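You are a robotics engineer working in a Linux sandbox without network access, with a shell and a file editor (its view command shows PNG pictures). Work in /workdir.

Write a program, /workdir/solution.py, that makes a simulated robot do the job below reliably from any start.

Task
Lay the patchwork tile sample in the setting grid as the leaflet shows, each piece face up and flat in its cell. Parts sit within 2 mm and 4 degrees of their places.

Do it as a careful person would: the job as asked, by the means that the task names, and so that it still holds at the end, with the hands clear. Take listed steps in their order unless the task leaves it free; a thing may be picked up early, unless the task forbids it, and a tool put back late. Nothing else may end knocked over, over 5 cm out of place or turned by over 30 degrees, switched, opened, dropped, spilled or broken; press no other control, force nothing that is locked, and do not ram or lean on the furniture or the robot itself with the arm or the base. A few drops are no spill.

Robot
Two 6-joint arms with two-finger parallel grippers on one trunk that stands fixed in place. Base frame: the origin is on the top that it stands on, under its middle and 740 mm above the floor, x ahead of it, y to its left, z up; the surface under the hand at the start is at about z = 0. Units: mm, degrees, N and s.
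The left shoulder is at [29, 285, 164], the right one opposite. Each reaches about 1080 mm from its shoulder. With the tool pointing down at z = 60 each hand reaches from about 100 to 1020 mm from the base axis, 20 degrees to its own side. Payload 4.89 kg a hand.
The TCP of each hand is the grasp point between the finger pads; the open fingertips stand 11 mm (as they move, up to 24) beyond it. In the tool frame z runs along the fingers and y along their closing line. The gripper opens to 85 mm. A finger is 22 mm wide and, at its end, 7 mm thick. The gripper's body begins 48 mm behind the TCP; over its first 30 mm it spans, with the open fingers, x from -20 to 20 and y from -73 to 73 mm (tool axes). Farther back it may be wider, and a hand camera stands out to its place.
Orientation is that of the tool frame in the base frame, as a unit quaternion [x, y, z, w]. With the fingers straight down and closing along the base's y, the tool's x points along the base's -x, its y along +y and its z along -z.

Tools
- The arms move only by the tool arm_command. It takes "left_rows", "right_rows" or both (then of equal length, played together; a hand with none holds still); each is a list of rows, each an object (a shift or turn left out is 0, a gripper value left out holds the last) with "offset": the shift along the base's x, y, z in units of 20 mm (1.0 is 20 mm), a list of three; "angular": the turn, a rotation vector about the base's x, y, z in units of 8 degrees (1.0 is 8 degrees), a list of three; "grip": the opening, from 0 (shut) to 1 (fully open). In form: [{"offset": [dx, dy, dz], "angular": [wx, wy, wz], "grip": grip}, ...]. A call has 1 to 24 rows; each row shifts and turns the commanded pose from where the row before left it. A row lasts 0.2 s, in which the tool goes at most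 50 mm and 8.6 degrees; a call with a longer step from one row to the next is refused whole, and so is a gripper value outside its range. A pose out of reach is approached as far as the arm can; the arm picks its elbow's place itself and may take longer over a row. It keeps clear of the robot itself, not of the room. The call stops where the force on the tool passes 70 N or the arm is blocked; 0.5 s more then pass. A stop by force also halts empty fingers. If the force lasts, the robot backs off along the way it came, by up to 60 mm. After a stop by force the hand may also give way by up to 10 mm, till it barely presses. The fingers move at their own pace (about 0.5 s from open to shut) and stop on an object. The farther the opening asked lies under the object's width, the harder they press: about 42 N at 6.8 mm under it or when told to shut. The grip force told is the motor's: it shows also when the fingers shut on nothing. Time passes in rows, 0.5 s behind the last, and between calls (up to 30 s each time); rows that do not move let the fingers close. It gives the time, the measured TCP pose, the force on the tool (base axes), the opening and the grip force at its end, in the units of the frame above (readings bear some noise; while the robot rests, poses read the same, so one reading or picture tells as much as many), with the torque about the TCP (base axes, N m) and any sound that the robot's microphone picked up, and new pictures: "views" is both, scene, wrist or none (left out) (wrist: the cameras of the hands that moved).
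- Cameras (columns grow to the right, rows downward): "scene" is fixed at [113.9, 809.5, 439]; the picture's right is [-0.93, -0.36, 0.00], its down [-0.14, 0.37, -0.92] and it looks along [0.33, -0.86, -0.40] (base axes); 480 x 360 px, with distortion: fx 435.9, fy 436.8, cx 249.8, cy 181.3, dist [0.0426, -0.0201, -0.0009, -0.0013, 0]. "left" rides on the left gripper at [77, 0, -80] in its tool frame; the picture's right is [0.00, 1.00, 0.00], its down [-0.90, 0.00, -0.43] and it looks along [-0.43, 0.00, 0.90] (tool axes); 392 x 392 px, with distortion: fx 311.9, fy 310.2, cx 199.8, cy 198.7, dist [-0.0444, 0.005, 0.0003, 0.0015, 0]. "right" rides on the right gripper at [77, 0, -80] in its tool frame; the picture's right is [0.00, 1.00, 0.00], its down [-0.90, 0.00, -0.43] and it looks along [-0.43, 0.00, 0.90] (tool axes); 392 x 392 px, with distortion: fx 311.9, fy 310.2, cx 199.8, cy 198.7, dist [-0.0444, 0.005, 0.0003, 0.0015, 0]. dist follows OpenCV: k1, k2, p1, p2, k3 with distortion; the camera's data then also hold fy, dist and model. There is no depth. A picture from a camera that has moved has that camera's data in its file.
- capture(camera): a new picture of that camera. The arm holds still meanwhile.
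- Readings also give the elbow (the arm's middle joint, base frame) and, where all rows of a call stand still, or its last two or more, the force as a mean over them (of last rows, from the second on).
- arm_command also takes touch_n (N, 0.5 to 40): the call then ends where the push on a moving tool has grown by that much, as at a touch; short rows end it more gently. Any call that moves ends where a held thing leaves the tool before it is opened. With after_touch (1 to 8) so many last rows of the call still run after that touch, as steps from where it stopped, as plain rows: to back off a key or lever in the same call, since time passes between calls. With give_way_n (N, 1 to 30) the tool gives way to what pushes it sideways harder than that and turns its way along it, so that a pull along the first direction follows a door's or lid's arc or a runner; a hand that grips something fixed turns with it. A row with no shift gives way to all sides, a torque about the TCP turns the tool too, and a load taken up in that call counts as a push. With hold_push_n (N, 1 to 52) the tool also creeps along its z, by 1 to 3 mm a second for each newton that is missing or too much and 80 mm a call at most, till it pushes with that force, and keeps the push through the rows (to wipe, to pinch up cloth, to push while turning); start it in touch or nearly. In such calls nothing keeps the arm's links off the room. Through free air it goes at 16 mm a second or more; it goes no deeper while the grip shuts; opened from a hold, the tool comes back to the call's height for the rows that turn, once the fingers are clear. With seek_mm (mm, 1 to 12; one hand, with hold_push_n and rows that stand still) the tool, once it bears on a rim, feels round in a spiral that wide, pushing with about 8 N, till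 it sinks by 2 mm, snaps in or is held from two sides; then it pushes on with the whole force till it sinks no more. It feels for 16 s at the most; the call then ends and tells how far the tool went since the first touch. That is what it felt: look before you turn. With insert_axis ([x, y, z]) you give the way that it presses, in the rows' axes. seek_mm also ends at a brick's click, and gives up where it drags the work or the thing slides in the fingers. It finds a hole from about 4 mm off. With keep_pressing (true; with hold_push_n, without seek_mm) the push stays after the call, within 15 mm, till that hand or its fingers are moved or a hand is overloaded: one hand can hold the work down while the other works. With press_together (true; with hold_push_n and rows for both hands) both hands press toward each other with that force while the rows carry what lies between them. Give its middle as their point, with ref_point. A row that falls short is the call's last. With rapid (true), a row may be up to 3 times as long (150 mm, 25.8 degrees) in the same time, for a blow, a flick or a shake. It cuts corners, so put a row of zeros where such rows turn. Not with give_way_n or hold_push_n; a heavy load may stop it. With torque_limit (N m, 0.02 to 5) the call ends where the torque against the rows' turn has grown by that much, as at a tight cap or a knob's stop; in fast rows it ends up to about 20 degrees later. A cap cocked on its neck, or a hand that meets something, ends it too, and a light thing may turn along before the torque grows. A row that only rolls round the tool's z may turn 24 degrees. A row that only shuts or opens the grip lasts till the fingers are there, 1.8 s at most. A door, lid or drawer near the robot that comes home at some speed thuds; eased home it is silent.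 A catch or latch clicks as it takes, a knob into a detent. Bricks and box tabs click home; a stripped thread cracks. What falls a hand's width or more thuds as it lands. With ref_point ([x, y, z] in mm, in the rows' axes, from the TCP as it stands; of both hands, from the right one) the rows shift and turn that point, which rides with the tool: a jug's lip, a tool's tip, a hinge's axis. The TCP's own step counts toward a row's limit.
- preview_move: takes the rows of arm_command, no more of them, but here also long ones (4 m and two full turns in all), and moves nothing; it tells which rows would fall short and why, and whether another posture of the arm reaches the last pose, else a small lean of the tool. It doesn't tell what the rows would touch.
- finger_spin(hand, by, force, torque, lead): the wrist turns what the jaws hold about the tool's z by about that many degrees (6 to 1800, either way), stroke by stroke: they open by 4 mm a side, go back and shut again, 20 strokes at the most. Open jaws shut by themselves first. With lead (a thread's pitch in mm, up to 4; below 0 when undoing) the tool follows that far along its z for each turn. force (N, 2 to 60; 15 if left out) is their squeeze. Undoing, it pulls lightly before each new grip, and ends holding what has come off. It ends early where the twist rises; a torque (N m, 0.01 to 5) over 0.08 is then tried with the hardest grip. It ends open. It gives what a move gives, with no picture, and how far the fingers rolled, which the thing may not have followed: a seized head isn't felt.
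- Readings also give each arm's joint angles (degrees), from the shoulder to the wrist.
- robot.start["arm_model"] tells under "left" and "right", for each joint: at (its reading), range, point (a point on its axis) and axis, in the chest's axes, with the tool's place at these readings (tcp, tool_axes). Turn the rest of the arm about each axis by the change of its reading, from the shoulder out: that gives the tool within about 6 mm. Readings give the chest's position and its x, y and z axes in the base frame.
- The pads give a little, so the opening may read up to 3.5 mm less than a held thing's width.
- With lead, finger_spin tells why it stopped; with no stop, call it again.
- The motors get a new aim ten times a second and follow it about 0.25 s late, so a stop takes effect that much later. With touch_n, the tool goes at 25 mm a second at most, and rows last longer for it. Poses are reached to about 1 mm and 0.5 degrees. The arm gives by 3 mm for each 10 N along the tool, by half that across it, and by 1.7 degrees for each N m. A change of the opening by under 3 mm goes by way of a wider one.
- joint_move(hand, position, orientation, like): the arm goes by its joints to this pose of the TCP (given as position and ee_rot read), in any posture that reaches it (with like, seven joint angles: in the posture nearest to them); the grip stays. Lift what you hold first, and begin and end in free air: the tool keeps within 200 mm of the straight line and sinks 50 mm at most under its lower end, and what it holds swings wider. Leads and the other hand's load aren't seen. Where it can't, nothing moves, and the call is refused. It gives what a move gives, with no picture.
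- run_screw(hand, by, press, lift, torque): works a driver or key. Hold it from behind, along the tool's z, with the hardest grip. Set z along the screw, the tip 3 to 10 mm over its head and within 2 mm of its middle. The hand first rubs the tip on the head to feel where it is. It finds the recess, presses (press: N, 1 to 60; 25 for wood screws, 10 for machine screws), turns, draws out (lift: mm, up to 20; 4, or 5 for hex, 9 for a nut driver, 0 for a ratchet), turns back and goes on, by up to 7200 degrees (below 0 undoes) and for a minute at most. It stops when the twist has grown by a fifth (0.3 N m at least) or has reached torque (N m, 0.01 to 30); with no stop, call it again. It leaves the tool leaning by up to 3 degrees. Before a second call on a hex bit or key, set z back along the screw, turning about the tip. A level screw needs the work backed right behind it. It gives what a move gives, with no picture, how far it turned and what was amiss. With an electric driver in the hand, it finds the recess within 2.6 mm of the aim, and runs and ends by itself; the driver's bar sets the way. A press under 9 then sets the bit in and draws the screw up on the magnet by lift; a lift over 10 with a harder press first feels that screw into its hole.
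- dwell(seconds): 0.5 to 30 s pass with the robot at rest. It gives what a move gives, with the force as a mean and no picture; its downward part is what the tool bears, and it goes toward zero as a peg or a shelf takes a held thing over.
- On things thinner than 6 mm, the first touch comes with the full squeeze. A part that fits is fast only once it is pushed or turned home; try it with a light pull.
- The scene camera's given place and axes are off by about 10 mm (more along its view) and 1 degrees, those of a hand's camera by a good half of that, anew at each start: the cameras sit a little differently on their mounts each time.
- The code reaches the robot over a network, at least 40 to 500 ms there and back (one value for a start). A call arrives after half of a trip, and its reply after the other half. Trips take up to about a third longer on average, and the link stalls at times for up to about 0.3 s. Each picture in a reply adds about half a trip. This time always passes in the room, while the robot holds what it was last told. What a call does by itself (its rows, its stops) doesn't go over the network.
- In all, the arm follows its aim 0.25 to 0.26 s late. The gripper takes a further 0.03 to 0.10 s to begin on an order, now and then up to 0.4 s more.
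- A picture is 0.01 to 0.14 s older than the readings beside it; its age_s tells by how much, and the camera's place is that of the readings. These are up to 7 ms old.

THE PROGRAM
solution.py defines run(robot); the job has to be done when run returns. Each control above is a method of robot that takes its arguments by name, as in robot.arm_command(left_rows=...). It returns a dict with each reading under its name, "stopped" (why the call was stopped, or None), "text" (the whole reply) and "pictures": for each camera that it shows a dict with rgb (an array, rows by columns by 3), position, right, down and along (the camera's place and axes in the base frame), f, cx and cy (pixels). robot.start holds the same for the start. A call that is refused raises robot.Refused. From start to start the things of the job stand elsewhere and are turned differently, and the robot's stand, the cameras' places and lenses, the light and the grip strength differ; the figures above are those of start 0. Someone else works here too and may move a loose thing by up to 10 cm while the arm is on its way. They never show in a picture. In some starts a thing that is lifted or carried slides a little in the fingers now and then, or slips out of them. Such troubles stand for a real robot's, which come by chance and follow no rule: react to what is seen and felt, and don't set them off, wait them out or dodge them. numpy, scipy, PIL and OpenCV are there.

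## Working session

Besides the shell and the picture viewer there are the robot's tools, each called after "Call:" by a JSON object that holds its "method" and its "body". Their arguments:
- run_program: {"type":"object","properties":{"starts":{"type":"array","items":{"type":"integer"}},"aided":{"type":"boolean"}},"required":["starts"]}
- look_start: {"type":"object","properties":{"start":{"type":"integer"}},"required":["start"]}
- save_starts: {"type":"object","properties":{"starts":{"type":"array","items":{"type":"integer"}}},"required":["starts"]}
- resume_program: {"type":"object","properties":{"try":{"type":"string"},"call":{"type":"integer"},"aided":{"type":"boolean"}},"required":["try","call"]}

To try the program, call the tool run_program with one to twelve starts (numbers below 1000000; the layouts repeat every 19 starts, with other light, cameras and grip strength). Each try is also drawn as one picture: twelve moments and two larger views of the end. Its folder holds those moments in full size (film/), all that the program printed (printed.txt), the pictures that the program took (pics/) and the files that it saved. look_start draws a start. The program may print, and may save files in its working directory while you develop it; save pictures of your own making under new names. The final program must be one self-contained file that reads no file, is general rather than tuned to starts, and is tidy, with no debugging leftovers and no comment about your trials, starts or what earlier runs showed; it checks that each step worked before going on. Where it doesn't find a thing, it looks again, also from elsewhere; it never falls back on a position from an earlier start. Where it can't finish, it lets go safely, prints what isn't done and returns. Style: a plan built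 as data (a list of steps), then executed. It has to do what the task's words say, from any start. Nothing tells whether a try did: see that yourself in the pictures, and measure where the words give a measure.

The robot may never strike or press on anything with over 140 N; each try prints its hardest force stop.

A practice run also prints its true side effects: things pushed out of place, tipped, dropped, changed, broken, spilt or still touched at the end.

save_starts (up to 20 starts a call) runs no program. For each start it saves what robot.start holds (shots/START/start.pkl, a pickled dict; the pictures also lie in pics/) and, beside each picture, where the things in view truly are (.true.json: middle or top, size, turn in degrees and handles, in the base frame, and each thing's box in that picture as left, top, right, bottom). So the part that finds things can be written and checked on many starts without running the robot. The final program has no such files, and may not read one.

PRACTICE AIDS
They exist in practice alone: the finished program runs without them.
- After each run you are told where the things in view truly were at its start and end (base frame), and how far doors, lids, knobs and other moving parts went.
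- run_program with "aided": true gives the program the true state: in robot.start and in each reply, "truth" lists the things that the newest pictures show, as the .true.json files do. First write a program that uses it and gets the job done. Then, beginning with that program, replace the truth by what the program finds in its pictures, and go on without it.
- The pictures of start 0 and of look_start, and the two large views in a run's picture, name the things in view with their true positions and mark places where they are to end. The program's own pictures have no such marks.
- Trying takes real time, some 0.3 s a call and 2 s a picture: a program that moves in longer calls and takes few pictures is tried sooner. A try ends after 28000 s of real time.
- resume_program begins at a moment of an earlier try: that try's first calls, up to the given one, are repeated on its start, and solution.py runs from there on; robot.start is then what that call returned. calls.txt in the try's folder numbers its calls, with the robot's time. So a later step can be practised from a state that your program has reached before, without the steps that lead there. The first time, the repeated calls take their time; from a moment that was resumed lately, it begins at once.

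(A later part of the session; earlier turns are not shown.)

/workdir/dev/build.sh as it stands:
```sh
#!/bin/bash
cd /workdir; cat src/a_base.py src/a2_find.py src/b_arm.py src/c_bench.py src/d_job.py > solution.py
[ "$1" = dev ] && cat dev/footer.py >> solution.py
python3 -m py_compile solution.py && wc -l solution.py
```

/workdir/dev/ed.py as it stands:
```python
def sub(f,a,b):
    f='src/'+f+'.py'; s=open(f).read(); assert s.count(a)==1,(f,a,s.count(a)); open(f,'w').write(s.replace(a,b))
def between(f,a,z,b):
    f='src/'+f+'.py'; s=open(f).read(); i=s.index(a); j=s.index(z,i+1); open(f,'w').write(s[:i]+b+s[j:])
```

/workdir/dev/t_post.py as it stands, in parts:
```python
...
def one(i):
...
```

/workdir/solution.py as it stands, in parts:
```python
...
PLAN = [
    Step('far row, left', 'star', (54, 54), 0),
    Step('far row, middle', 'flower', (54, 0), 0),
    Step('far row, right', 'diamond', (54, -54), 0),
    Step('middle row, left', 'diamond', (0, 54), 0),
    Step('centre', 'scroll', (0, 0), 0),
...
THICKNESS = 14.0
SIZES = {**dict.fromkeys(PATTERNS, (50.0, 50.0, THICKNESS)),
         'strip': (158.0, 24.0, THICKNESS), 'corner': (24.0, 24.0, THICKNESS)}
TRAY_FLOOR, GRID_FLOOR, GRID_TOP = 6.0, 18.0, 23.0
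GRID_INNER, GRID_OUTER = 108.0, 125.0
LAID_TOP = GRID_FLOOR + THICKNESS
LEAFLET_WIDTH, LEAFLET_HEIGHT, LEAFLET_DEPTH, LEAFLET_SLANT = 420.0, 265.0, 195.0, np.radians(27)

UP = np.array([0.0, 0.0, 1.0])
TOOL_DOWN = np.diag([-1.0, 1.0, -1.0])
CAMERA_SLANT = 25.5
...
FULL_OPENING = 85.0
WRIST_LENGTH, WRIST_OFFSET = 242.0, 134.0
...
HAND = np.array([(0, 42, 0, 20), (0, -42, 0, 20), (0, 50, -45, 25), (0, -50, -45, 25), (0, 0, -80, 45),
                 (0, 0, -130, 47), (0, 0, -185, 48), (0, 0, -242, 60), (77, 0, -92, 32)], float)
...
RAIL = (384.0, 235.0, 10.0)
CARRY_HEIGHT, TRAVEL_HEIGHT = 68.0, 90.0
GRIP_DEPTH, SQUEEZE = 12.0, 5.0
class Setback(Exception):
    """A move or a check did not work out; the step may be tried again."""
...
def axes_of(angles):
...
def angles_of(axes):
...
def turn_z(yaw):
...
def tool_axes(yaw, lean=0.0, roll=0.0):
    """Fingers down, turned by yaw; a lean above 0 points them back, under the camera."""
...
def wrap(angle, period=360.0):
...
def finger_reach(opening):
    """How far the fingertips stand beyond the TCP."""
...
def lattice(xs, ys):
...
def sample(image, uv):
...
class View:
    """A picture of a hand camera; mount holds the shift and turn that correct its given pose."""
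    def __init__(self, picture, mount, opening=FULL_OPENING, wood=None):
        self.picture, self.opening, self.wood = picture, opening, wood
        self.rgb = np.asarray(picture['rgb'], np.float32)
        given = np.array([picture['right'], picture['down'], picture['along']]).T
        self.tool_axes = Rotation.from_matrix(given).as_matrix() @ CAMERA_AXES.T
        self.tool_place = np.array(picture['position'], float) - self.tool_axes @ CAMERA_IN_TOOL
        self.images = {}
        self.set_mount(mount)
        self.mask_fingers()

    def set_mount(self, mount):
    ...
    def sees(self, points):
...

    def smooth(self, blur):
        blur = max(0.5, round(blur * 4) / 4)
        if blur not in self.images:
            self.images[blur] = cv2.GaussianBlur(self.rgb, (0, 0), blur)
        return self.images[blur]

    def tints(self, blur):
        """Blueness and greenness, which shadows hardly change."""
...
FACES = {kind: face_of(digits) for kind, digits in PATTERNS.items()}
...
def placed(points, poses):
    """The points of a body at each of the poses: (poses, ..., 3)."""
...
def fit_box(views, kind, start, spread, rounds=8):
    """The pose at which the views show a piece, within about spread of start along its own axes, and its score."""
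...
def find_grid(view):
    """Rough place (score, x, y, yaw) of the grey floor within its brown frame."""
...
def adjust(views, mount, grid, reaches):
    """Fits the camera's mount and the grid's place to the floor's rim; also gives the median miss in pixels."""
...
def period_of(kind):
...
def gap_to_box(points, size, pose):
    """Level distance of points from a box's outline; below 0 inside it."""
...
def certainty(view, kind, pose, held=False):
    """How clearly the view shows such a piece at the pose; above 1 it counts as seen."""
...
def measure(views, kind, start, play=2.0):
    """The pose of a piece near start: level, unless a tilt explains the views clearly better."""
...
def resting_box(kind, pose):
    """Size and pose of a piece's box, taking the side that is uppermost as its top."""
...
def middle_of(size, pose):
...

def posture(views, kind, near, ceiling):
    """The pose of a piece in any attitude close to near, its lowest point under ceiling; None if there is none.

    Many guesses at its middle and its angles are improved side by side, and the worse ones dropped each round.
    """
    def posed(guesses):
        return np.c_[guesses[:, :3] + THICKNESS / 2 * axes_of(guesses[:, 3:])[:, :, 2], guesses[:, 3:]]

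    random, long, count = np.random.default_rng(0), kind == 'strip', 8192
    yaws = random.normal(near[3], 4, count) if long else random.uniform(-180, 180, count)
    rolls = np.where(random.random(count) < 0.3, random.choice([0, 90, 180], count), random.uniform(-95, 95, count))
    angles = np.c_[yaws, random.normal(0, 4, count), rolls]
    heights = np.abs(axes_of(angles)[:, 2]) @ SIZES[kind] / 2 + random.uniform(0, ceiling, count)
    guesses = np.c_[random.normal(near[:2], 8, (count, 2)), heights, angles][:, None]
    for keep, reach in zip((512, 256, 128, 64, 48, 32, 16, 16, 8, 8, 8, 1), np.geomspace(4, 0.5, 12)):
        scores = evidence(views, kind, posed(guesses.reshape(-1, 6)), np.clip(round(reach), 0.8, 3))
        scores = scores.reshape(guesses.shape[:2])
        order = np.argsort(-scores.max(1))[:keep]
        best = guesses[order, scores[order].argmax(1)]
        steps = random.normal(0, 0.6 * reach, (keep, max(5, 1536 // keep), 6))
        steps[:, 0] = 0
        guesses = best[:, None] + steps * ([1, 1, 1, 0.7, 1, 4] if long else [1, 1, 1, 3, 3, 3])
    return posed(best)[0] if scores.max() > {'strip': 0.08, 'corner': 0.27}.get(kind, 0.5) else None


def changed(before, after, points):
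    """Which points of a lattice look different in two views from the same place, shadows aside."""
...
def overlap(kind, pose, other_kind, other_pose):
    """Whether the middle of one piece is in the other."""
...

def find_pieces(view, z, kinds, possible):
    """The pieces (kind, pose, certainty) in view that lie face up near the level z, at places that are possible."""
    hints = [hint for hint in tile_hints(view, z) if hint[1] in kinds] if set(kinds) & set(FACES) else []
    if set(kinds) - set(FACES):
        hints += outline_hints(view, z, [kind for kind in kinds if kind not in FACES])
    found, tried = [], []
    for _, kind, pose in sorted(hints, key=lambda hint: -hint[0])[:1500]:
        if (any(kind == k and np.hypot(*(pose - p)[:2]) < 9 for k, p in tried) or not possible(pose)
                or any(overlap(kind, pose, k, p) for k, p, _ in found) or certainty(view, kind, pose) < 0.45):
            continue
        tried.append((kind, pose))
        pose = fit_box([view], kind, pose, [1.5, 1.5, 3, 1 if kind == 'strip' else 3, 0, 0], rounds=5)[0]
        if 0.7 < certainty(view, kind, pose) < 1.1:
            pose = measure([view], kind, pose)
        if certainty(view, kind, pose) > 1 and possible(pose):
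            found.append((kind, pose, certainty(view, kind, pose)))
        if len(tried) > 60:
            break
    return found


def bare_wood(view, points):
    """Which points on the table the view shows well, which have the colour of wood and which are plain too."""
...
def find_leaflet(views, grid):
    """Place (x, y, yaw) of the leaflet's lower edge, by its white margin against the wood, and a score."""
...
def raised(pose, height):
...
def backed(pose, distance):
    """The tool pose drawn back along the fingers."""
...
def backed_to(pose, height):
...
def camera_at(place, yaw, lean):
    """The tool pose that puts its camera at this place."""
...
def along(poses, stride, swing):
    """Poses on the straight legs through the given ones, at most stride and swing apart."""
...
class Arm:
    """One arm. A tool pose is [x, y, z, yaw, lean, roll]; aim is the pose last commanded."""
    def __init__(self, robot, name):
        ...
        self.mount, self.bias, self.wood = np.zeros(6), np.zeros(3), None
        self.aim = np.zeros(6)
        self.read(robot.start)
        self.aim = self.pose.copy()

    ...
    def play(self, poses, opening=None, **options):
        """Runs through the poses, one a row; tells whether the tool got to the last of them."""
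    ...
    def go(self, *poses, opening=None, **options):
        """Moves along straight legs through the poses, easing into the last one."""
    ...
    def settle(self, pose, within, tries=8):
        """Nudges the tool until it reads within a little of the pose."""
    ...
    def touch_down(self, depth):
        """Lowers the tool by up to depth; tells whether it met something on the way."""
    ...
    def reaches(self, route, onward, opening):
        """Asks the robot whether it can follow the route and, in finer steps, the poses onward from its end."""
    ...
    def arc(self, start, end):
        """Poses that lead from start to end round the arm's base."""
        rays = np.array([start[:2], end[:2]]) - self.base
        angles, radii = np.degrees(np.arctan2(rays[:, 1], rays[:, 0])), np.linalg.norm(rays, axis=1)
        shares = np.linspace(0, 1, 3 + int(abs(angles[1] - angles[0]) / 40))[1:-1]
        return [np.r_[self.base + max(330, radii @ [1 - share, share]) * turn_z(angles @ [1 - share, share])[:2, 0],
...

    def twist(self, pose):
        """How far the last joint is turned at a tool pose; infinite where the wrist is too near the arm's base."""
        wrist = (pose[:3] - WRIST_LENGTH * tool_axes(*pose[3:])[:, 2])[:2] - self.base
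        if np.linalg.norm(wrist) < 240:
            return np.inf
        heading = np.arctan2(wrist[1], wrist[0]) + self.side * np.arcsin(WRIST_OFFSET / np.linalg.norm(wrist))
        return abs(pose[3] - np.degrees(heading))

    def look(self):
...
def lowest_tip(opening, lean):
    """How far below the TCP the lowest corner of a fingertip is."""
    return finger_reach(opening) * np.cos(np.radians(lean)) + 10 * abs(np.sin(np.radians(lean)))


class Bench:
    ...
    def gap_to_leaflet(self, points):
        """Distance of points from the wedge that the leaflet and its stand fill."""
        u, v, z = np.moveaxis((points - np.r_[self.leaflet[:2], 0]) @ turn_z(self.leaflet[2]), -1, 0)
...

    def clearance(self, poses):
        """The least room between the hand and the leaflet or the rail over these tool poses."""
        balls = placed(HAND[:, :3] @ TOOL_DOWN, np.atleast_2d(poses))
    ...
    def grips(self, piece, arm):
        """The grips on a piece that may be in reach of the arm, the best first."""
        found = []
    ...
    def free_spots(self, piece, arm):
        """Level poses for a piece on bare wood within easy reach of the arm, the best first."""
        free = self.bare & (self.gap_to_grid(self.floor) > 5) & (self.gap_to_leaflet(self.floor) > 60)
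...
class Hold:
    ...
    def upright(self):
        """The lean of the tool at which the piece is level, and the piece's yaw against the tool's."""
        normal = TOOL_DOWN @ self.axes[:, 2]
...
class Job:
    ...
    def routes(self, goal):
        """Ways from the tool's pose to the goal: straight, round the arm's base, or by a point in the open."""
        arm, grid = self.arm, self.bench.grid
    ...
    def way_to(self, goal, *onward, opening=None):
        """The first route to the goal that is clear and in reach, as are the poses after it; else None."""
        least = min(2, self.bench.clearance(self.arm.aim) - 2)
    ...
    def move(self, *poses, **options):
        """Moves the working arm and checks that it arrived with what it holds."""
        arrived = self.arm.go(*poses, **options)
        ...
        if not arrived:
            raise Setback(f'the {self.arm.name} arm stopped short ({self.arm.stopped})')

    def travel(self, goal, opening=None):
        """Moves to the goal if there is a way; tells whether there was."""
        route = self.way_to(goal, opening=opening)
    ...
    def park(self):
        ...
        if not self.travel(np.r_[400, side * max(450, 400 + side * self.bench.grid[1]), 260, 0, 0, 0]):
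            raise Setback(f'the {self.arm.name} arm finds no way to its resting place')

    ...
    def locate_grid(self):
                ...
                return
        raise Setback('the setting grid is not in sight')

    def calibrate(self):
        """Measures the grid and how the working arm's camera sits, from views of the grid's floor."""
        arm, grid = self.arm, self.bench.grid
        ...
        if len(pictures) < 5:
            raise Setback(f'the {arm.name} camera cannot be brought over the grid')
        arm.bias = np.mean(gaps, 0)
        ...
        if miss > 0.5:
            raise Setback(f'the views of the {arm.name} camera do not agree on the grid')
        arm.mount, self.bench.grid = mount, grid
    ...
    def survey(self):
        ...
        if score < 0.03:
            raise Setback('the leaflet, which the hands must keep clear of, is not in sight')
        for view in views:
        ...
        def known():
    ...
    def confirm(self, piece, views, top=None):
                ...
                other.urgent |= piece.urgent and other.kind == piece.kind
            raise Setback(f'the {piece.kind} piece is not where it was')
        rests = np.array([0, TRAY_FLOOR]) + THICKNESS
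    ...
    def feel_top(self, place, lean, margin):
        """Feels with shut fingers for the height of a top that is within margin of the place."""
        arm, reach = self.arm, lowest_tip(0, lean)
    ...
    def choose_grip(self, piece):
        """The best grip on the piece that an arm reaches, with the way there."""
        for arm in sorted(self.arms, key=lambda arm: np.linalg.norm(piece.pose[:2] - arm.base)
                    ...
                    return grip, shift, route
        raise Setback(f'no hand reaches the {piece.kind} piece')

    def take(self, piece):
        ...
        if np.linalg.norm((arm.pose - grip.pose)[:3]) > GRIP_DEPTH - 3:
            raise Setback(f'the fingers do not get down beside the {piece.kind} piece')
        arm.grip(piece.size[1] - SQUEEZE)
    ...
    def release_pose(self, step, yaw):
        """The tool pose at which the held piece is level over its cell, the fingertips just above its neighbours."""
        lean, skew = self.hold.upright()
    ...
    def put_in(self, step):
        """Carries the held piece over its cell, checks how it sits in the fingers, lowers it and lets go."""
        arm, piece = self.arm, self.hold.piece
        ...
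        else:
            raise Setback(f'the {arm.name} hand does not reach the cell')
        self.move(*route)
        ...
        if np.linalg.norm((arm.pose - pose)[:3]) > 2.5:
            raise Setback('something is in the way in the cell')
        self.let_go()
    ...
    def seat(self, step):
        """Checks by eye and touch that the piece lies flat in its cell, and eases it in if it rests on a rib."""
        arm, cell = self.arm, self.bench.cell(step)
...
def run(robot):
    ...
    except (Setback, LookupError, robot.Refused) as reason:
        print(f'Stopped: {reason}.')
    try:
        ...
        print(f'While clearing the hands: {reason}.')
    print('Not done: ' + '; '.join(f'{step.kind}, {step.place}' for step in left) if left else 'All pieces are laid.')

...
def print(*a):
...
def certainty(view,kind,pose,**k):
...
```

```bash
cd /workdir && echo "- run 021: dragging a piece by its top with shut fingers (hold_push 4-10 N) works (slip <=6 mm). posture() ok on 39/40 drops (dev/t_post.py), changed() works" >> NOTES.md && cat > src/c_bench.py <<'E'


# ------------------------------------------------------------------ what lies on the bench

@dataclass(eq=False)
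class Piece:
    """An urgent piece is taken before others of its kind; a doubtful one is studied before it is touched."""
    kind: str
    pose: np.ndarray
    certainty: float = 1.0
    urgent: bool = False
    doubtful: bool = False
    failed: list = field(default_factory=list)

    @property
    def box(self):
        return resting_box(self.kind, self.pose)

    @property
    def tilt(self):
        return np.degrees(np.arccos(min(1, axes_of(self.pose[3:])[2, 2])))

    @property
    def flat(self):
        return self.tilt < 5


@dataclass
class Grip:
    """A tool pose at a piece. A square grip holds a flat piece by the middle of two sides and is fit for laying it."""
    pose: np.ndarray
    turn: float
    shift: float
    width: float
    opening: float
    square: bool
    room: float
    cost: float

    @property
    def near(self):
        return backed(self.pose, 37)

    @property
    def far(self):
        return backed(self.pose, 105)


def lowest_tip(opening, lean, roll=0):
    """How far below the TCP the lowest corner of a fingertip is."""
    return np.abs(tool_axes(0, lean, roll)[2]) @ [10, opening / 2 + 7, finger_reach(opening)]


def disc(cells):
    return cv2.getStructuringElement(cv2.MORPH_ELLIPSE, (cells, cells))


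class Bench:
    """The grid, the leaflet, the pieces, the cloths and the free room between them."""
    CELL = 3.0

    def __init__(self):
        self.grid = self.leaflet = self.cloth_gaps = None
        self.loose, self.laid = [], {}
        self.floor = lattice(np.arange(0, 750, self.CELL), np.arange(-720, 720, self.CELL)) + TRAY_FLOOR * UP
        self.shown, self.wooden, self.bare = np.zeros((3, *self.floor.shape[:2]), bool)

    def boxes(self, apart_from=None):
        return [piece.box for piece in [*self.loose, *self.laid.values()] if piece is not apart_from]

    def cell(self, step):
        middle = self.grid[:2] + turn_z(self.grid[2])[:2, :2] @ step.cell
        return np.r_[middle, LAID_TOP, self.grid[2] + step.turn, 0, 0]

    def miss(self, piece, step):
        """The level shift and the turn that would bring the piece into the step's cell."""
        miss = self.cell(step) - piece.pose
        return np.r_[miss[:2], 0, wrap(miss[3], period_of(piece.kind)), 0, 0]

    def nearly_in(self, piece, step):
        """Whether the piece lies so close to the step's cell that it is best slid in."""
        miss = self.miss(piece, step)
        local = np.abs(np.r_[miss[:3] @ turn_z(piece.pose[3])[:, :2], miss[3], piece.tilt])
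        limits = {'strip': (45, 7, 5, 25), 'corner': (9, 9, 45, 25)}.get(piece.kind, (8, 8, 10, 15))
        return piece.kind == step.kind and (local <= limits).all()

    def lookup(self, chart, points):
        """The values that a chart of the floor has at the points."""
        return sample(np.float32(chart), np.clip((points - self.floor[0, 0])[..., [1, 0]] / self.CELL,
                                                 0, np.array(chart.shape[::-1]) - 1))

    def gap_to_grid(self, points):
        return gap_to_box(points, (2 * GRID_OUTER,) * 2, np.r_[self.grid[:2], 0, self.grid[2]])

    def gap_to_leaflet(self, points):
        """Distance of points from the wedge that the leaflet and its stand fill."""
        u, v, z = np.moveaxis((points - np.r_[self.leaflet[:2], 0]) @ turn_z(self.leaflet[2]), -1, 0)
        front = z * np.sin(LEAFLET_SLANT) - u * np.cos(LEAFLET_SLANT)
        profile = np.maximum(front, np.maximum(z - LEAFLET_HEIGHT, u - LEAFLET_DEPTH))
        return np.hypot(np.maximum(profile, 0), np.maximum(np.abs(v) - LEAFLET_WIDTH / 2, 0))

    def clearance(self, poses):
        """The least room between the hand and the leaflet or the rail over these tool poses."""
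        balls = placed(HAND[:, :3] @ TOOL_DOWN, np.atleast_2d(poses))
        gaps = np.hypot(balls[..., 0] - self.grid[0] - RAIL[0], balls[..., 2] - RAIL[1]) - RAIL[2]
        if self.leaflet is not None:
            gaps = np.minimum(gaps, self.gap_to_leaflet(balls))
        return (gaps - HAND[:, 3]).min()

    def room(self, points, level, boxes):
        """The least level distance of the points from the cloths, and from the grid and boxes that reach the level."""
        gaps = [gap_to_box(points, size, top) for size, top in boxes if top[2] > level]
        gaps += [self.gap_to_grid(points)] if GRID_TOP > level else []
        return np.min([self.lookup(self.cloth_gaps, points) - 4, *gaps])

    def unclaimed(self, points, boxes):
        """Which points are outside the boxes."""
        return np.all([np.isfinite(points[..., 0])] + [(gap_to_box(points, size, top) > 4) | (points[..., 2] > top[2] + 2)
                                                       for size, top in boxes], 0)

    # ---- keeping it up to date

    def in_sight(self, view, pose):
        return self.gap_to_leaflet(view.place + np.outer(np.linspace(0, 1, 16), pose[:3] - view.place)).min() > 0

    def observe(self, view, kinds=tuple(SIZES)):
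        """Notes the bare wood that the view shows, and the pieces of these kinds beside the grid."""
        shown, wooden, bare = bare_wood(view, self.floor)
        self.shown |= shown
        self.wooden |= shown & wooden
        self.bare[shown] = bare[shown]
        for kind, pose, sure in find_pieces(view, LOOSE_TOP, kinds,
                                            lambda pose: self.gap_to_grid(pose) > 0 and self.in_sight(view, pose)):
            rivals = [old for old in self.loose if overlap(kind, pose, old.kind, old.pose)]
            if not any(old.urgent or old.certainty > sure + (old.kind == kind) * 0.15 for old in rivals):
                self.loose = [old for old in self.loose if old not in rivals]
                self.loose.append(Piece(kind, pose, sure, doubtful=bool(pose[4:].any())))

    def chart_cloths(self):
        """Takes each large patch that is neither wood nor a known thing for a cloth, to be kept out of the fingers."""
        foreign = self.shown & ~self.wooden & (self.gap_to_grid(self.floor) > 25)
        foreign &= np.abs(self.floor[..., 1] - self.leaflet[1]) > LEAFLET_WIDTH / 2 + 60
        foreign &= np.all([gap_to_box(self.floor, *box) > 4 for box in self.boxes()], 0)
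        cloth = np.uint8(foreign) & cv2.dilate(cv2.erode(np.uint8(foreign), disc(13)), disc(31))
        outside, inside = (cv2.distanceTransform(mask, cv2.DIST_L2, 5) for mask in (1 - cloth, cloth))
        self.cloth_gaps = np.minimum((outside - inside) * self.CELL, 200)

    def strangers(self, view, kind, levels, least=1.0):
        """The pieces of a kind that the view shows with their tops near these levels, and that are not yet known."""
        def possible(pose):
            resting = pose[2] > GRID_TOP + 4 or self.gap_to_grid(pose) > 0
            return resting and self.in_sight(view, pose) and self.unclaimed(pose[:3] - THICKNESS / 2 * UP, boxes)

        boxes = self.boxes()
        found = [seen for level in levels for seen in find_pieces(view, level, (kind,), possible, least)]
        return [Piece(*seen) for seen in sorted(found, key=lambda seen: -seen[2])]

    def changes(self, before, after, kind):
        """Guesses at a piece where a patch of about its size has changed between two views for no known reason."""
        shown, _, bare = bare_wood(after, self.floor)
        fresh = changed(before, after, self.floor) & shown & ~bare
        for size, top in self.boxes():
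            for level in (top[2], top[2] - size[2]):
                fresh &= gap_to_box(after.at_level(self.floor, level), size, top) > 6
        fresh = cv2.morphologyEx(cv2.morphologyEx(np.uint8(fresh), cv2.MORPH_CLOSE, disc(3)), cv2.MORPH_OPEN, disc(4))
        count, labels = cv2.connectedComponents(fresh)
        guesses = []
        for patch in (self.floor[labels == label] for label in range(1, count)):
            share = len(patch) * self.CELL ** 2 / (SIZES[kind][0] * SIZES[kind][1])
            if 0.35 < share < 4.5:
                x, y = np.linalg.eigh(np.cov(patch[:, :2].T))[1][:, 1]
                place = after.at_level(patch.mean(0), LAID_TOP)
                place = place if self.gap_to_grid(place) < 0 else after.at_level(place, THICKNESS)
                guesses.append(Piece(kind, np.r_[place, np.degrees(np.arctan2(y, x)), 0, 0], min(share, 1 / share)))
        return sorted(guesses, key=lambda guess: -guess.certainty)

    # ---- room for the fingers and the pieces

    def grip(self, piece, turn, lean, shift, boxes):
        """The grip on a piece at this turn against it and this lean, shifted along the sides that it holds."""
        (size, top), skew = piece.box, abs(wrap(turn, 90))
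        across, axes, yaw = int(abs(wrap(turn, 180)) <= 45), axes_of(top[3:]), top[3] + turn
        width, spot = size[across], top[:3] + shift * axes[:, 1 - across]
        pad = tool_axes(yaw, lean) @ [-min(8, lean / 4), 0, finger_reach(width) - 3]
        depth = GRIP_DEPTH - 3 * bool(piece.failed)
        pose = np.r_[spot[:2] - pad[:2], max(spot[2] - depth, 2) + lowest_tip(width, lean), yaw, lean, 0]
        slant = np.abs(turn_z(yaw)[:, 1] @ axes)
        span = slant @ np.minimum(size, 50)
        for slack in (13, 7):
            opening = min(span + slack, FULL_OPENING)
            tips = lattice(np.linspace(-12, 12 + 14 * np.tan(np.radians(lean)), 5),
                           np.outer([-1, 1], [opening / 2, opening / 2 + 9]).ravel()) @ turn_z(yaw).T + spot
            rooms = np.array([self.room(tips, spot[2] - bite, boxes) for bite in (4.5, 9)])
            if rooms[1] > 3:
                break
        square = piece.flat and skew < 0.01 and lean <= 10 and shift == 0
        cost = (10 * (not square) + lean / 8 + skew / 6 + 8 * abs(shift) / size[1 - across] + 12 * slant[2]
                + 2 * np.clip(3 - rooms, 0, 15).sum() + np.clip(20 - self.lookup(self.cloth_gaps, tips).min(), 0, 20) / 4)
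        if piece.tilt > 135:
            cost += 20 * (lean < 50) + 20 * (skew > 1)
        return Grip(pose, turn, shift, width, opening, square, rooms[0], cost)

    def grips(self, piece, turns, leans, boxes):
        """The grips on a piece at these turns and leans that suit its shape."""
        size, top = piece.box
        boxes = [box for box in boxes if gap_to_box(top, *box) < size[0] / 2 + 50]
        for turn in turns:
            length, width = size[:2] if abs(wrap(turn, 180)) <= 45 else size[1::-1]
            skew = abs(wrap(turn, 90))
            if width < 60 and skew <= (30 if piece.flat and length < 60 else 15):
                shifts = (0, -35, 35, -60, 60) if length > 60 else (0,) if skew else (0, -length / 4, length / 4)
                yield from (self.grip(piece, turn, lean, shift, boxes) for shift in shifts for lean in leans)

    def best_grips(self, piece, arm):
        """The grips on a piece that may be in reach of the arm, the best first."""
        found, first = [], wrap(piece.pose[3], 180) - piece.pose[3]
        for grip in self.grips(piece, round(first) + np.arange(-270, 271, 15), range(0, 61, 10), self.boxes(piece)):
            twist, room = arm.twist(grip.pose), self.clearance([grip.pose, grip.near, grip.far])
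            if twist < 160 and room > 4:
                grip.cost += twist / 60 + max(0, 25 - room) / 4
                grip.cost += sum(12 * (abs(wrap(grip.pose[3] - yaw, 180)) < 20) + 4 * (grip.pose[4] == lean)
                                 for yaw, lean in piece.failed)
                found.append(grip)
        return sorted(found, key=lambda grip: grip.cost)

    def way_out(self, piece):
        """The level shift that best makes room for the fingers beside a hemmed-in piece; None if none is called for."""
        def finger_room(shift):
            moved = Piece(piece.kind, piece.pose + np.r_[shift, 0, 0, 0])
            return max(grip.room for grip in self.grips(moved, (0, 90), (0,), boxes))

        (size, top), boxes = piece.box, self.boxes(piece)
        if finger_room(np.zeros(3)) > 0 and len(piece.failed) % 4 != 3:
            return None
        ground = lattice(*[np.linspace(-0.5, 0.5, 7) * side for side in size[:2]]) @ turn_z(top[3]).T + top[:3]
        level, options = top[2] - size[2] + 3, []
        alongside = piece.kind == 'strip' and self.gap_to_grid(ground).min() < 20
        for turn in range(0, 360, 180 if alongside else 90):
            for length in (20, 40, 70, 100, 130) if alongside else (20, 35):
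                shift = length * turn_z(top[3] + turn)[:, 0]
                swept = ground + np.linspace(0, 1, 8)[:, None, None, None] * shift
                if (self.room(swept, level, boxes) > min(0, self.room(ground, level, boxes)) - 6
                        and self.gap_to_leaflet(swept).min() > 30 and swept[..., 0].min() > 90 and finger_room(shift) > 3):
                    options.append((length / 40 - 3 * self.lookup(self.bare, swept[-1]).mean(), np.r_[shift, 0, 0, 0]))
        return min(options, key=lambda option: option[0])[1] if options else None

    def free_spots(self, kind, arm, margin):
        """Level poses for a piece on bare wood within easy reach of the arm, the best first."""
        free = self.bare & (self.gap_to_grid(self.floor) > 5) & (self.gap_to_leaflet(self.floor) > 60)
        free &= np.all([self.cloth_gaps > 40] + [gap_to_box(self.floor, *box) > 8 for box in self.boxes()], 0)
        room = cv2.distanceTransform(np.uint8(free), cv2.DIST_L2, 5) * self.CELL
        spots = self.floor[::3, ::3].reshape(-1, 3)
        radius = np.linalg.norm(spots[:, :2] - arm.base, axis=1)
        spots = spots[(radius > 270) & (radius < 650) & (spots[:, 0] > 140) & (spots[:, 0] < self.grid[0] + 260)]
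        detours = sum(np.linalg.norm(spots[:, :2] - end[:2], axis=1) for end in (arm.pose, self.grid))
        length, width, _ = SIZES[kind]
        found = []
        for yaw in range(0, 180, 15) if kind == 'strip' else (0,):
            spine = np.outer(np.linspace(-0.5, 0.5, 9) * (length - width), turn_z(yaw)[:, 0])
            spare = self.lookup(room, spots[:, None] + spine).min(1) - 0.71 * width
            costs = (detours / 60 + np.maximum(0, margin - spare)
                     + 3 * np.maximum(0, 3 - spare) + 4 * (spots[:, 0] > self.grid[0] + 130))
            found += [(costs[k], np.r_[spots[k, :2], THICKNESS, yaw, 0, 0]) for k in np.argsort(costs)[:150]]
        best = []
        for _, pose in sorted(found, key=lambda item: item[0]):
            if all(np.linalg.norm((pose - other)[:4]) > 25 for other in best):
                best.append(pose)
        return best[:12]
E
python3 - <<'E'
import sys,re;sys.path.insert(0,'dev')
from ed import *
sub('a_base',"LAID_TOP = GRID_FLOOR + THICKNESS\n","LAID_TOP, LOOSE_TOP = GRID_FLOOR + THICKNESS, TRAY_FLOOR / 2 + THICKNESS\n")
sub('a_base',"    def smooth(self, blur):",'''    def at_level(self, points, z):
        """Where the lines of sight through the points meet the level z."""
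        return self.place + (points - self.place) * (z - self.place[2]) / (points[..., 2:] - self.place[2])

    def smooth(self, blur):''')
sub('a2_find',"def find_pieces(view, z, kinds, possible):","def find_pieces(view, z, kinds, possible, least=1.0):")
sub('a2_find',"any(overlap(kind, pose, k, p) for k, p, _ in found) or certainty(view, kind, pose) < 0.45):","any(overlap(kind, pose, k, p) for k, p, sure in found if sure > 1)\n                or certainty(view, kind, pose) < 0.45):")
sub('a2_find',"certainty(view, kind, pose) > 1 and possible(pose)","certainty(view, kind, pose) > least and possible(pose)")
sub('a2_find',"def posture(views, kind, near, ceiling):","def posture(views, kind, near, ceiling, vacant):")
sub('a2_find',"""    Many guesses at its middle and its angles are improved side by side, and the worse ones dropped each round.
""","""    Many guesses at its middle and its angles are improved side by side, and the worse ones dropped each round;
    vacant tells which places are open to its middle.
""")
sub('a2_find',"""    guesses = np.c_[random.normal(near[:2], 8, (count, 2)), heights, angles][:, None]
""","""    places = near[:2] + random.normal(0, [18 if long else 8, 8], (count, 2)) @ turn_z(near[3])[:2, :2].T
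    guesses = np.c_[places, heights, angles][:, None]
""")
sub('a2_find',"        scores = scores.reshape(guesses.shape[:2])\n","        scores = scores.reshape(guesses.shape[:2]) - 5 * ~vacant(guesses[..., :3])\n")
sub('a2_find',"""    return posed(best)[0] if scores.max() > {'strip': 0.08, 'corner': 0.27}.get(kind, 0.5) else None
""","""    best[:, 5] = wrap(best[:, 5], 360 if kind in FACES else 180)
    return posed(best)[0] if scores.max() > {'strip': 0.08, 'corner': 0.27}.get(kind, 0.5) else None
""")
sub('b_arm',"    def twist(self, pose):",'''    def heading(self, place):
        return np.degrees(np.arctan2(*(place[:2] - self.base)[::-1]))

    def twist(self, pose):''')
sub('b_arm',"""        rays = np.array([start[:2], end[:2]]) - self.base
        angles, radii = np.degrees(np.arctan2(rays[:, 1], rays[:, 0])), np.linalg.norm(rays, axis=1)
""","""        angles = np.array([self.heading(start), self.heading(end)])
        radii = np.linalg.norm([start[:2] - self.base, end[:2] - self.base], axis=1)
""")
sub('b_arm',"""        wrist = (pose[:3] - WRIST_LENGTH * tool_axes(*pose[3:])[:, 2])[:2] - self.base
        if np.linalg.norm(wrist) < 240:
            return np.inf
        heading = np.arctan2(wrist[1], wrist[0]) + self.side * np.arcsin(WRIST_OFFSET / np.linalg.norm(wrist))
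        return abs(pose[3] - np.degrees(heading))
""","""        wrist = backed(pose, WRIST_LENGTH)
        radius = np.linalg.norm(wrist[:2] - self.base)
        if radius < 240:
            return np.inf
        return abs(pose[3] - self.heading(wrist) - self.side * np.degrees(np.arcsin(WRIST_OFFSET / radius)))
""")
sub('b_arm',"""        self.aim = np.zeros(6)
""","""        self.rest = np.r_[400, 555 * self.side, 265, 0, 0, 0]
        self.first_views = {}
        self.aim = np.zeros(6)
""")
E
cat > src/d_job.py <<'E'


# ------------------------------------------------------------------ the job

class Hold:
    """How a piece sits in the fingers: the place of its middle and its axes in the tool frame."""

    def __init__(self, kind, pose, tool_place, axes, width):
        self.kind, self.width = kind, width
        self.offset = (middle_of(SIZES[kind], pose) - tool_place) @ axes
        self.axes = axes.T @ axes_of(pose[3:])

    def square_up(self):
        """Allows for the pads having centred the piece and turned its sides flat against them."""
        side = self.axes[:, np.abs(self.axes[1]).argmax()]
        self.axes = Rotation.from_rotvec(np.cross(side, [0, np.sign(side[1]), 0])).as_matrix() @ self.axes
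        self.offset[1] = 0

    def piece_pose(self, tool_place, axes):
        return np.r_[tool_place + axes @ (self.offset + THICKNESS / 2 * self.axes[:, 2]), angles_of(axes @ self.axes)]

    def tool_pose(self, middle, *angles):
        """The tool pose with these angles that brings the piece's middle to this place."""
        return np.r_[middle - tool_axes(*angles) @ self.offset, angles]

    def tilt(self, lean, roll):
        """How far the piece's face is from facing up at this lean and roll of the tool."""
        up = (tool_axes(0, lean, roll) @ self.axes)[2, 2]
        return np.degrees(np.arccos(np.clip(up if self.kind in FACES else abs(up), -1, 1)))

    def upright(self):
        """The lean of the tool at which the piece is level, and the piece's yaw against the tool's."""
        normal = TOOL_DOWN @ self.axes[:, 2]
        lean = -np.degrees(np.arctan2(normal[0], normal[2]))
        return lean, angles_of(tool_axes(0, lean) @ self.axes)[0]


class Job:
    def __init__(self, robot):
        self.robot, self.bench = robot, Bench()
        self.arms = [Arm(robot, 'left'), Arm(robot, 'right')]
        self.arm, self.hold, self.lost = self.arms[0], None, None

    # ---- moving about

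    def routes(self, goal):
        """Ways from the tool's pose to the goal: straight, round the arm's base, or by a point in the open."""
        arm, grid = self.arm, self.bench.grid
        height = TRAVEL_HEIGHT if not self.hold or self.hold.tilt(*arm.aim[4:]) > 20 else CARRY_HEIGHT
        ends = [backed_to(pose, height) for pose in (arm.aim, goal)]
        gates = [np.r_[grid[0] + 70, pose[1] + 40 * np.sign(pose[1] - grid[1]), pose[2:]]
                 if pose[0] > grid[0] + 130 else pose for pose in ends]
        hub = np.r_[280, 190 * arm.side, max(ends[0][2], ends[1][2])]
        for middle in ([], arm.arc(*gates), [np.r_[hub, end[3:]] for end in ends]):
            route = [ends[0], gates[0], *middle, gates[1], ends[1], goal]
            yield [pose for pose, last in zip(route, [arm.aim] + route) if np.abs(pose - last).max() > 0.5] or [goal]

    def way_to(self, goal, *onward, opening=None):
        """The first route to the goal that is clear and in reach, as are the poses after it; else None."""
        least = min(2, self.bench.clearance(self.arm.aim) - 2)
        for route in self.routes(goal):
            path = along(np.vstack([self.arm.aim, *route, *onward]), 20, 10)
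            if self.bench.clearance(path) > least and self.arm.reaches(route, onward, opening):
                return route
        return None

    def move(self, *poses, **options):
        """Moves the working arm and checks that it arrived with what it holds."""
        start = self.arm.pose
        arrived = self.arm.go(*poses, **options)
        self.check_hold(start)
        if not arrived:
            raise Setback(f'the {self.arm.name} arm stopped short ({self.arm.stopped})')

    def travel(self, goal, opening=None):
        """Moves to the goal if there is a way; tells whether there was."""
        route = self.way_to(goal, opening=opening)
        if route:
            self.move(*route, opening=opening)
        return bool(route)

    def check_hold(self, start):
        """Checks that the held piece has stayed in the fingers since the tool left start."""
        arm = self.arm
        if self.hold and arm.stopped:
            arm.play(np.tile(arm.aim, (2, 1)))
        if self.hold and arm.opening < self.hold.width - 3:
            back = (start - arm.pose)[:2]
            place = arm.pose[:2] + back * min(1, 70 / (np.linalg.norm(back) + 1))
            self.hold, self.lost = None, Piece(self.hold.kind, np.r_[place, LOOSE_TOP, arm.pose[3], 0, 0])
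            raise Setback(f'the {self.lost.kind} piece slipped from the fingers')

    def park(self):
        if not self.travel(self.arm.rest):
            raise Setback(f'the {self.arm.name} arm finds no way to its resting place')

    def use(self, arm):
        if arm is not self.arm:
            self.park()
            self.arm = arm

    def arms_for(self, pose, last=()):
        """Makes each arm the working one in turn, the handier one for this place first."""
        def remoteness(arm):
            return arm in last, np.linalg.norm(pose[:2] - arm.base) - 150 * (arm is self.arm)

        for arm in sorted(self.arms, key=remoteness):
            self.use(arm)
            yield arm

    # ---- looking

    def locate_grid(self):
        """Draws the hands back from the wall and looks for the grid with the left one."""
        left, right = self.arms
        self.arm = left
        for arm in self.arms:
            arm.go(np.r_[min(arm.pose[0], 400), arm.pose[1], 275, 0, 0, 0], opening=FULL_OPENING)
        right.go(right.rest)
        for x, y in ((320, 0), (320, -170), (320, 170), (230, -90), (230, 90), (400, -90), (400, 90)):
            self.move(camera_at(np.r_[x, y, 380], 0, CAMERA_SLANT))
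            score, *place = find_grid(left.look())
            if score > 0.4:
                self.bench.grid = np.array(place)
                return
        raise Setback('the setting grid is not in sight')

    def calibrate(self):
        """Measures the grid and how the working arm's camera sits, from views of the grid's floor."""
        arm, grid = self.arm, self.bench.grid
        arm.bias, pictures, gaps = np.zeros(3), [], []
        for yaw, lean, ahead, z in ((0, CAMERA_SLANT, -20, 290), (70, 20, -40, 260), (90, 0, 20, 150), (45, 0, 45, 150),
                                    (0, 0, -90, 180), (-45, 0, 45, 150), (-135, 0, 45, 150), (-110, 15, -55, 260)):
            yaw *= arm.side
            if self.travel(camera_at(np.r_[grid[:2], z] + ahead * turn_z(yaw)[:, 0], yaw, lean)):
                view = arm.look()
                pictures.append(view.picture)
                gaps.append(arm.pose[:3] - view.tool_place)
        if len(pictures) < 5:
            raise Setback(f'the {arm.name} camera cannot be brought over the grid')
        arm.bias = np.mean(gaps, 0)
        views = [View({**picture, 'position': picture['position'] + arm.bias}, arm.mount) for picture in pictures]
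        mount, grid, _ = adjust([view for view in views if view.place[2] > 220], arm.mount, grid, (18, 8, 3))
        for view in views:
            view.set_mount(mount)
        mount, grid, miss = adjust(views, mount, grid, (8, 3, 2))
        if miss > 0.5:
            raise Setback(f'the views of the {arm.name} camera do not agree on the grid')
        arm.mount, self.bench.grid = mount, grid

    def lookouts(self):
        """Tool poses for viewing the working arm's half of the bench: five usual ones, then those for its nooks."""
        (x, y, _), side = self.bench.grid, self.arm.side
        cameras = [((x - 140, y + 80 * side, 380), 0, CAMERA_SLANT), ((290, 300 * side, 380), 0, 40),
                   ((x - 10, y + 330 * side, 380), 0, CAMERA_SLANT), ((x + 60, y + 220 * side, 370), 0, CAMERA_SLANT),
                   ((x + 100, y + 350 * side, 360), 0, 10)]
        cameras += [(np.r_[self.arm.base + 235 * turn_z(yaw)[:2, 0], 195], yaw, 55)
                    for yaw in side * np.array([-65, -20, 25])]
        cameras += [((220, 60 * side, 260), 0, 40), ((x - 20, y + 480 * side, 370), 0, CAMERA_SLANT),
                    ((x + 160, y + 350 * side, 260), 0, 0), ((x + 40, y + 60 * side, 300), 0, 10)]
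        return [camera_at(np.array(place), yaw, lean) for place, yaw, lean in cameras]

    def survey(self):
        """Finds the grid, the leaflet, the pieces and the cloths."""
        self.locate_grid()
        views = []
        for arm in self.arms:
            self.use(arm)
            self.calibrate()
            arm.first_views = {k: arm.look() for k, pose in enumerate(self.lookouts()[:5]) if self.travel(pose)}
            own = list(arm.first_views.values())
            arm.wood = np.median(np.vstack([view.tints(1.5)[view.valid > 0][::16] for view in own]), 0)
            for view in own:
                view.wood = arm.wood
            views += own
        self.bench.leaflet, score = find_leaflet(views, self.bench.grid)
        if score < 0.03:
            raise Setback('the leaflet, which the hands must keep clear of, is not in sight')
        for view in views:
            self.bench.observe(view)
        self.bench.chart_cloths()

    def study(self, piece):
        """Views a piece from three sides to learn how it lies; tells whether it is there at all."""
        bench, near, boxes = self.bench, piece.box[1], self.bench.boxes(piece)
        for arm in self.arms_for(near):
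            views = []
            for turn, lean in ((-100, 0), (0, 0), (100, 0), (50, 15), (-50, 15), (-35, 45), (35, 45), (0, 55)):
                pose = backed(np.r_[near[:3], arm.heading(near) + turn, lean, 0], 105 if piece.kind == 'strip' else 75)
                if len(views) < 3 and self.travel(pose, FULL_OPENING):
                    views.append(arm.look())
            if len(views) > 1:
                ceiling = LAID_TOP + 2 if bench.gap_to_grid(near) < 20 else TRAY_FLOOR + THICKNESS
                pose = posture(views, piece.kind, near, ceiling, lambda points: bench.unclaimed(points, boxes))
                if pose is not None:
                    piece.pose, piece.doubtful = pose, False
                return pose is not None
        return False

    def sightings(self, lost):
        """Looks further and further round the lost piece's place, and yields guesses at it, the faint ones last."""
        bench, faint = self.bench, [lost]
        for turn in (-45, 45) if lost.certainty else ():
            yaw = self.arm.heading(lost.pose) + turn
            if self.travel(camera_at(np.r_[lost.pose[:2], 260], yaw, CAMERA_SLANT), FULL_OPENING):
                levels = (LOOSE_TOP, LAID_TOP + 3, LAID_TOP + THICKNESS)[:3 if bench.gap_to_grid(lost.pose) < 150 else 1]
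                guesses = bench.strangers(self.arm.look(), lost.kind, levels, 0.75)
                yield from [guess for guess in guesses if guess.certainty > 1]
                faint += guesses[:3]
        for arm in self.arms_for(lost.pose):
            for k, pose in enumerate(self.lookouts()):
                self.use(arm)
                if self.travel(pose, FULL_OPENING):
                    view = arm.look()
                    bench.observe(view, [kind for kind in SIZES if kind != lost.kind])
                    guesses = bench.strangers(view, lost.kind, (LOOSE_TOP,), 0.75)
                    yield from [guess for guess in guesses if guess.certainty > 1]
                    yield from bench.changes(arm.first_views[k], view, lost.kind)[:3] if k in arm.first_views else ()
                    faint += guesses[:3]
        yield from sorted(faint, key=lambda guess: -guess.certainty)[:10]

    def search(self, lost):
        """Looks for a piece that is not among those known; lost is where it was last, if it has any certainty."""
        tried = []
        for guess in self.sightings(lost):
            if all(np.hypot(*(guess.pose - other.pose)[:2]) > 8 for other in tried):
                tried.append(guess)
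                if self.study(guess):
                    break
        else:
            guess = max(tried, key=lambda guess: guess.certainty)
            if guess.certainty <= 1:
                return
        guess.urgent = True
        self.bench.loose.append(guess)

    def find(self, step):
        """The loose piece to take for a step. A strip or corner that lies in a later cell is left there."""
        def spare():
            later = [other for other in PLAN if other != step and other not in bench.laid and other.kind not in FACES]
            return [piece for piece in bench.loose
                    if piece.kind == step.kind and not any(bench.nearly_in(piece, other) for other in later)]

        def merit(piece):
            return (bench.nearly_in(piece, step), piece.urgent, min(piece.certainty, 1.3) - 0.2 * len(piece.failed),
                    -bench.gap_to_grid(piece.pose))

        bench = self.bench
        if not spare():
            self.search(Piece(step.kind, bench.cell(step) + [0, 300 if step.kind in FACES else -300, 0, 0, 0, 0], 0.0))
        if not spare():
            raise LookupError(f'no {step.kind} piece is in sight')
        piece = max(spare(), key=merit)
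        if piece.doubtful and not self.study(piece):
            piece.pose[4:], piece.doubtful = 0, False
        return piece

    def confirm(self, piece, views, top=None):
        """Measures the piece anew in close views, with the height of its top if that was felt."""
        pose = measure(views, piece.kind, piece.pose)
        sure = certainty(views[-1], piece.kind, pose)
        if sure < 0.8 or top is not None and top < THICKNESS - 3:
            self.bench.loose.remove(piece)
            self.lost = Piece(piece.kind, piece.pose)
            raise Setback(f'the {piece.kind} piece is not where it was')
        rests = np.array([0, TRAY_FLOOR]) + THICKNESS
        if top is None and not pose[4:].any() and np.abs(rests - pose[2]).min() < 2.5:
            top = rests[np.abs(rests - pose[2]).argmin()]
        if top is not None:
            pose = np.r_[views[-1].at_level(pose[:3], top), pose[3], 0, 0]
            pose = fit_box(views, piece.kind, pose, [1, 1, 0, 1, 0, 0], rounds=5)[0]
        piece.pose, piece.certainty = pose, sure

    def inspect(self):
        """Views the finished grid; gives the steps whose pieces are in doubt, which count as loose again."""
        bench = self.bench
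        views = [self.arm.look() for x, y in ((-60, -60), (-60, 60), (30, 60), (30, -60))
                 if self.travel(camera_at(np.r_[bench.grid[:2] + (x, y), 230], 0, 15), FULL_OPENING)]
        doubts = [step for step in PLAN if not any(
            certainty(view, step.kind, fit_box([view], step.kind, bench.cell(step), [1, 1, 1, 1, 0, 0], 4)[0]) > 0.8
            for view in views if view.sees(bench.cell(step)[:3]))]
        bench.loose += [bench.laid.pop(step) for step in doubts]
        return doubts

    # ---- handling

    def feel_top(self, place, lean, margin):
        """Feels with shut fingers for the height of a top that is within margin of the place."""
        arm, reach = self.arm, lowest_tip(0, lean)
        tip = tool_axes(arm.aim[3], lean) @ [-min(8, lean), 0, finger_reach(0)]
        arm.grip(0)
        self.move(np.r_[place[:2] - tip[:2], place[2] + reach + margin, arm.aim[3], lean, 0])
        arm.touch_down(2 * margin)
        return arm.pose[2] - reach

    def rub(self, shift, force, stir=0):
        """Presses the shut fingers on what they touch, draws it along by shift, circles there and lifts off."""
        arm = self.arm
        circles = [arm.aim + shift + np.r_[radius * turn_z(angle)[:2, 0], 0, 0, 0, 0]
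                   for radius, angle in zip(np.linspace(0, stir, 12), range(0, 720, 60)) if stir]
        draw = along(np.array([arm.aim, arm.aim + shift]), max(1.5, np.linalg.norm(shift[:2]) / 8, 0), 7)
        arm.play(np.vstack([arm.aim, arm.aim, draw, *circles]), hold_push_n=force)
        arm.aim = arm.pose.copy()
        self.move(raised(arm.aim, 25))

    def drag(self, piece, shift):
        """Slides a piece by its top."""
        top = piece.box[1]
        for arm in self.arms_for(top):
            for lean, turn in ((lean, turn) for lean in (0, 20, 35) for turn in (0, 90, -90, 180, -180)):
                pose = np.r_[top[:3] + lowest_tip(0, lean) * UP, wrap(top[3], 180) + turn, lean, 0]
                route = arm.twist(pose) < 140 and self.way_to(raised(pose, 40), pose, pose + shift, opening=0)
                if route:
                    self.move(*route, opening=0)
                    self.feel_top(top, lean, 14)
                    piece.pose, piece.urgent, piece.doubtful = piece.pose + shift, True, True
                    piece.failed = [(0, -1)] * (len(piece.failed) > 0)
                    return self.rub(shift, 8)
        piece.failed.append((0, -1))
        raise Setback(f'no hand can slide the {piece.kind} piece')

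    def choose_grip(self, piece, barred):
        """The best grip on the piece that an arm reaches, with the way there."""
        for arm in self.arms_for(piece.pose, barred):
            for grip in self.bench.best_grips(piece, arm)[:90]:
                route = self.way_to(grip.far, grip.pose, opening=grip.opening)
                if route:
                    return grip, route
        piece.doubtful = True
        raise Setback(f'no hand reaches the {piece.kind} piece')

    def approach(self, piece, grip, route):
        """Brings the open fingers near the piece, measuring it twice on the way if it lies flat; gives the grip."""
        if not piece.flat:
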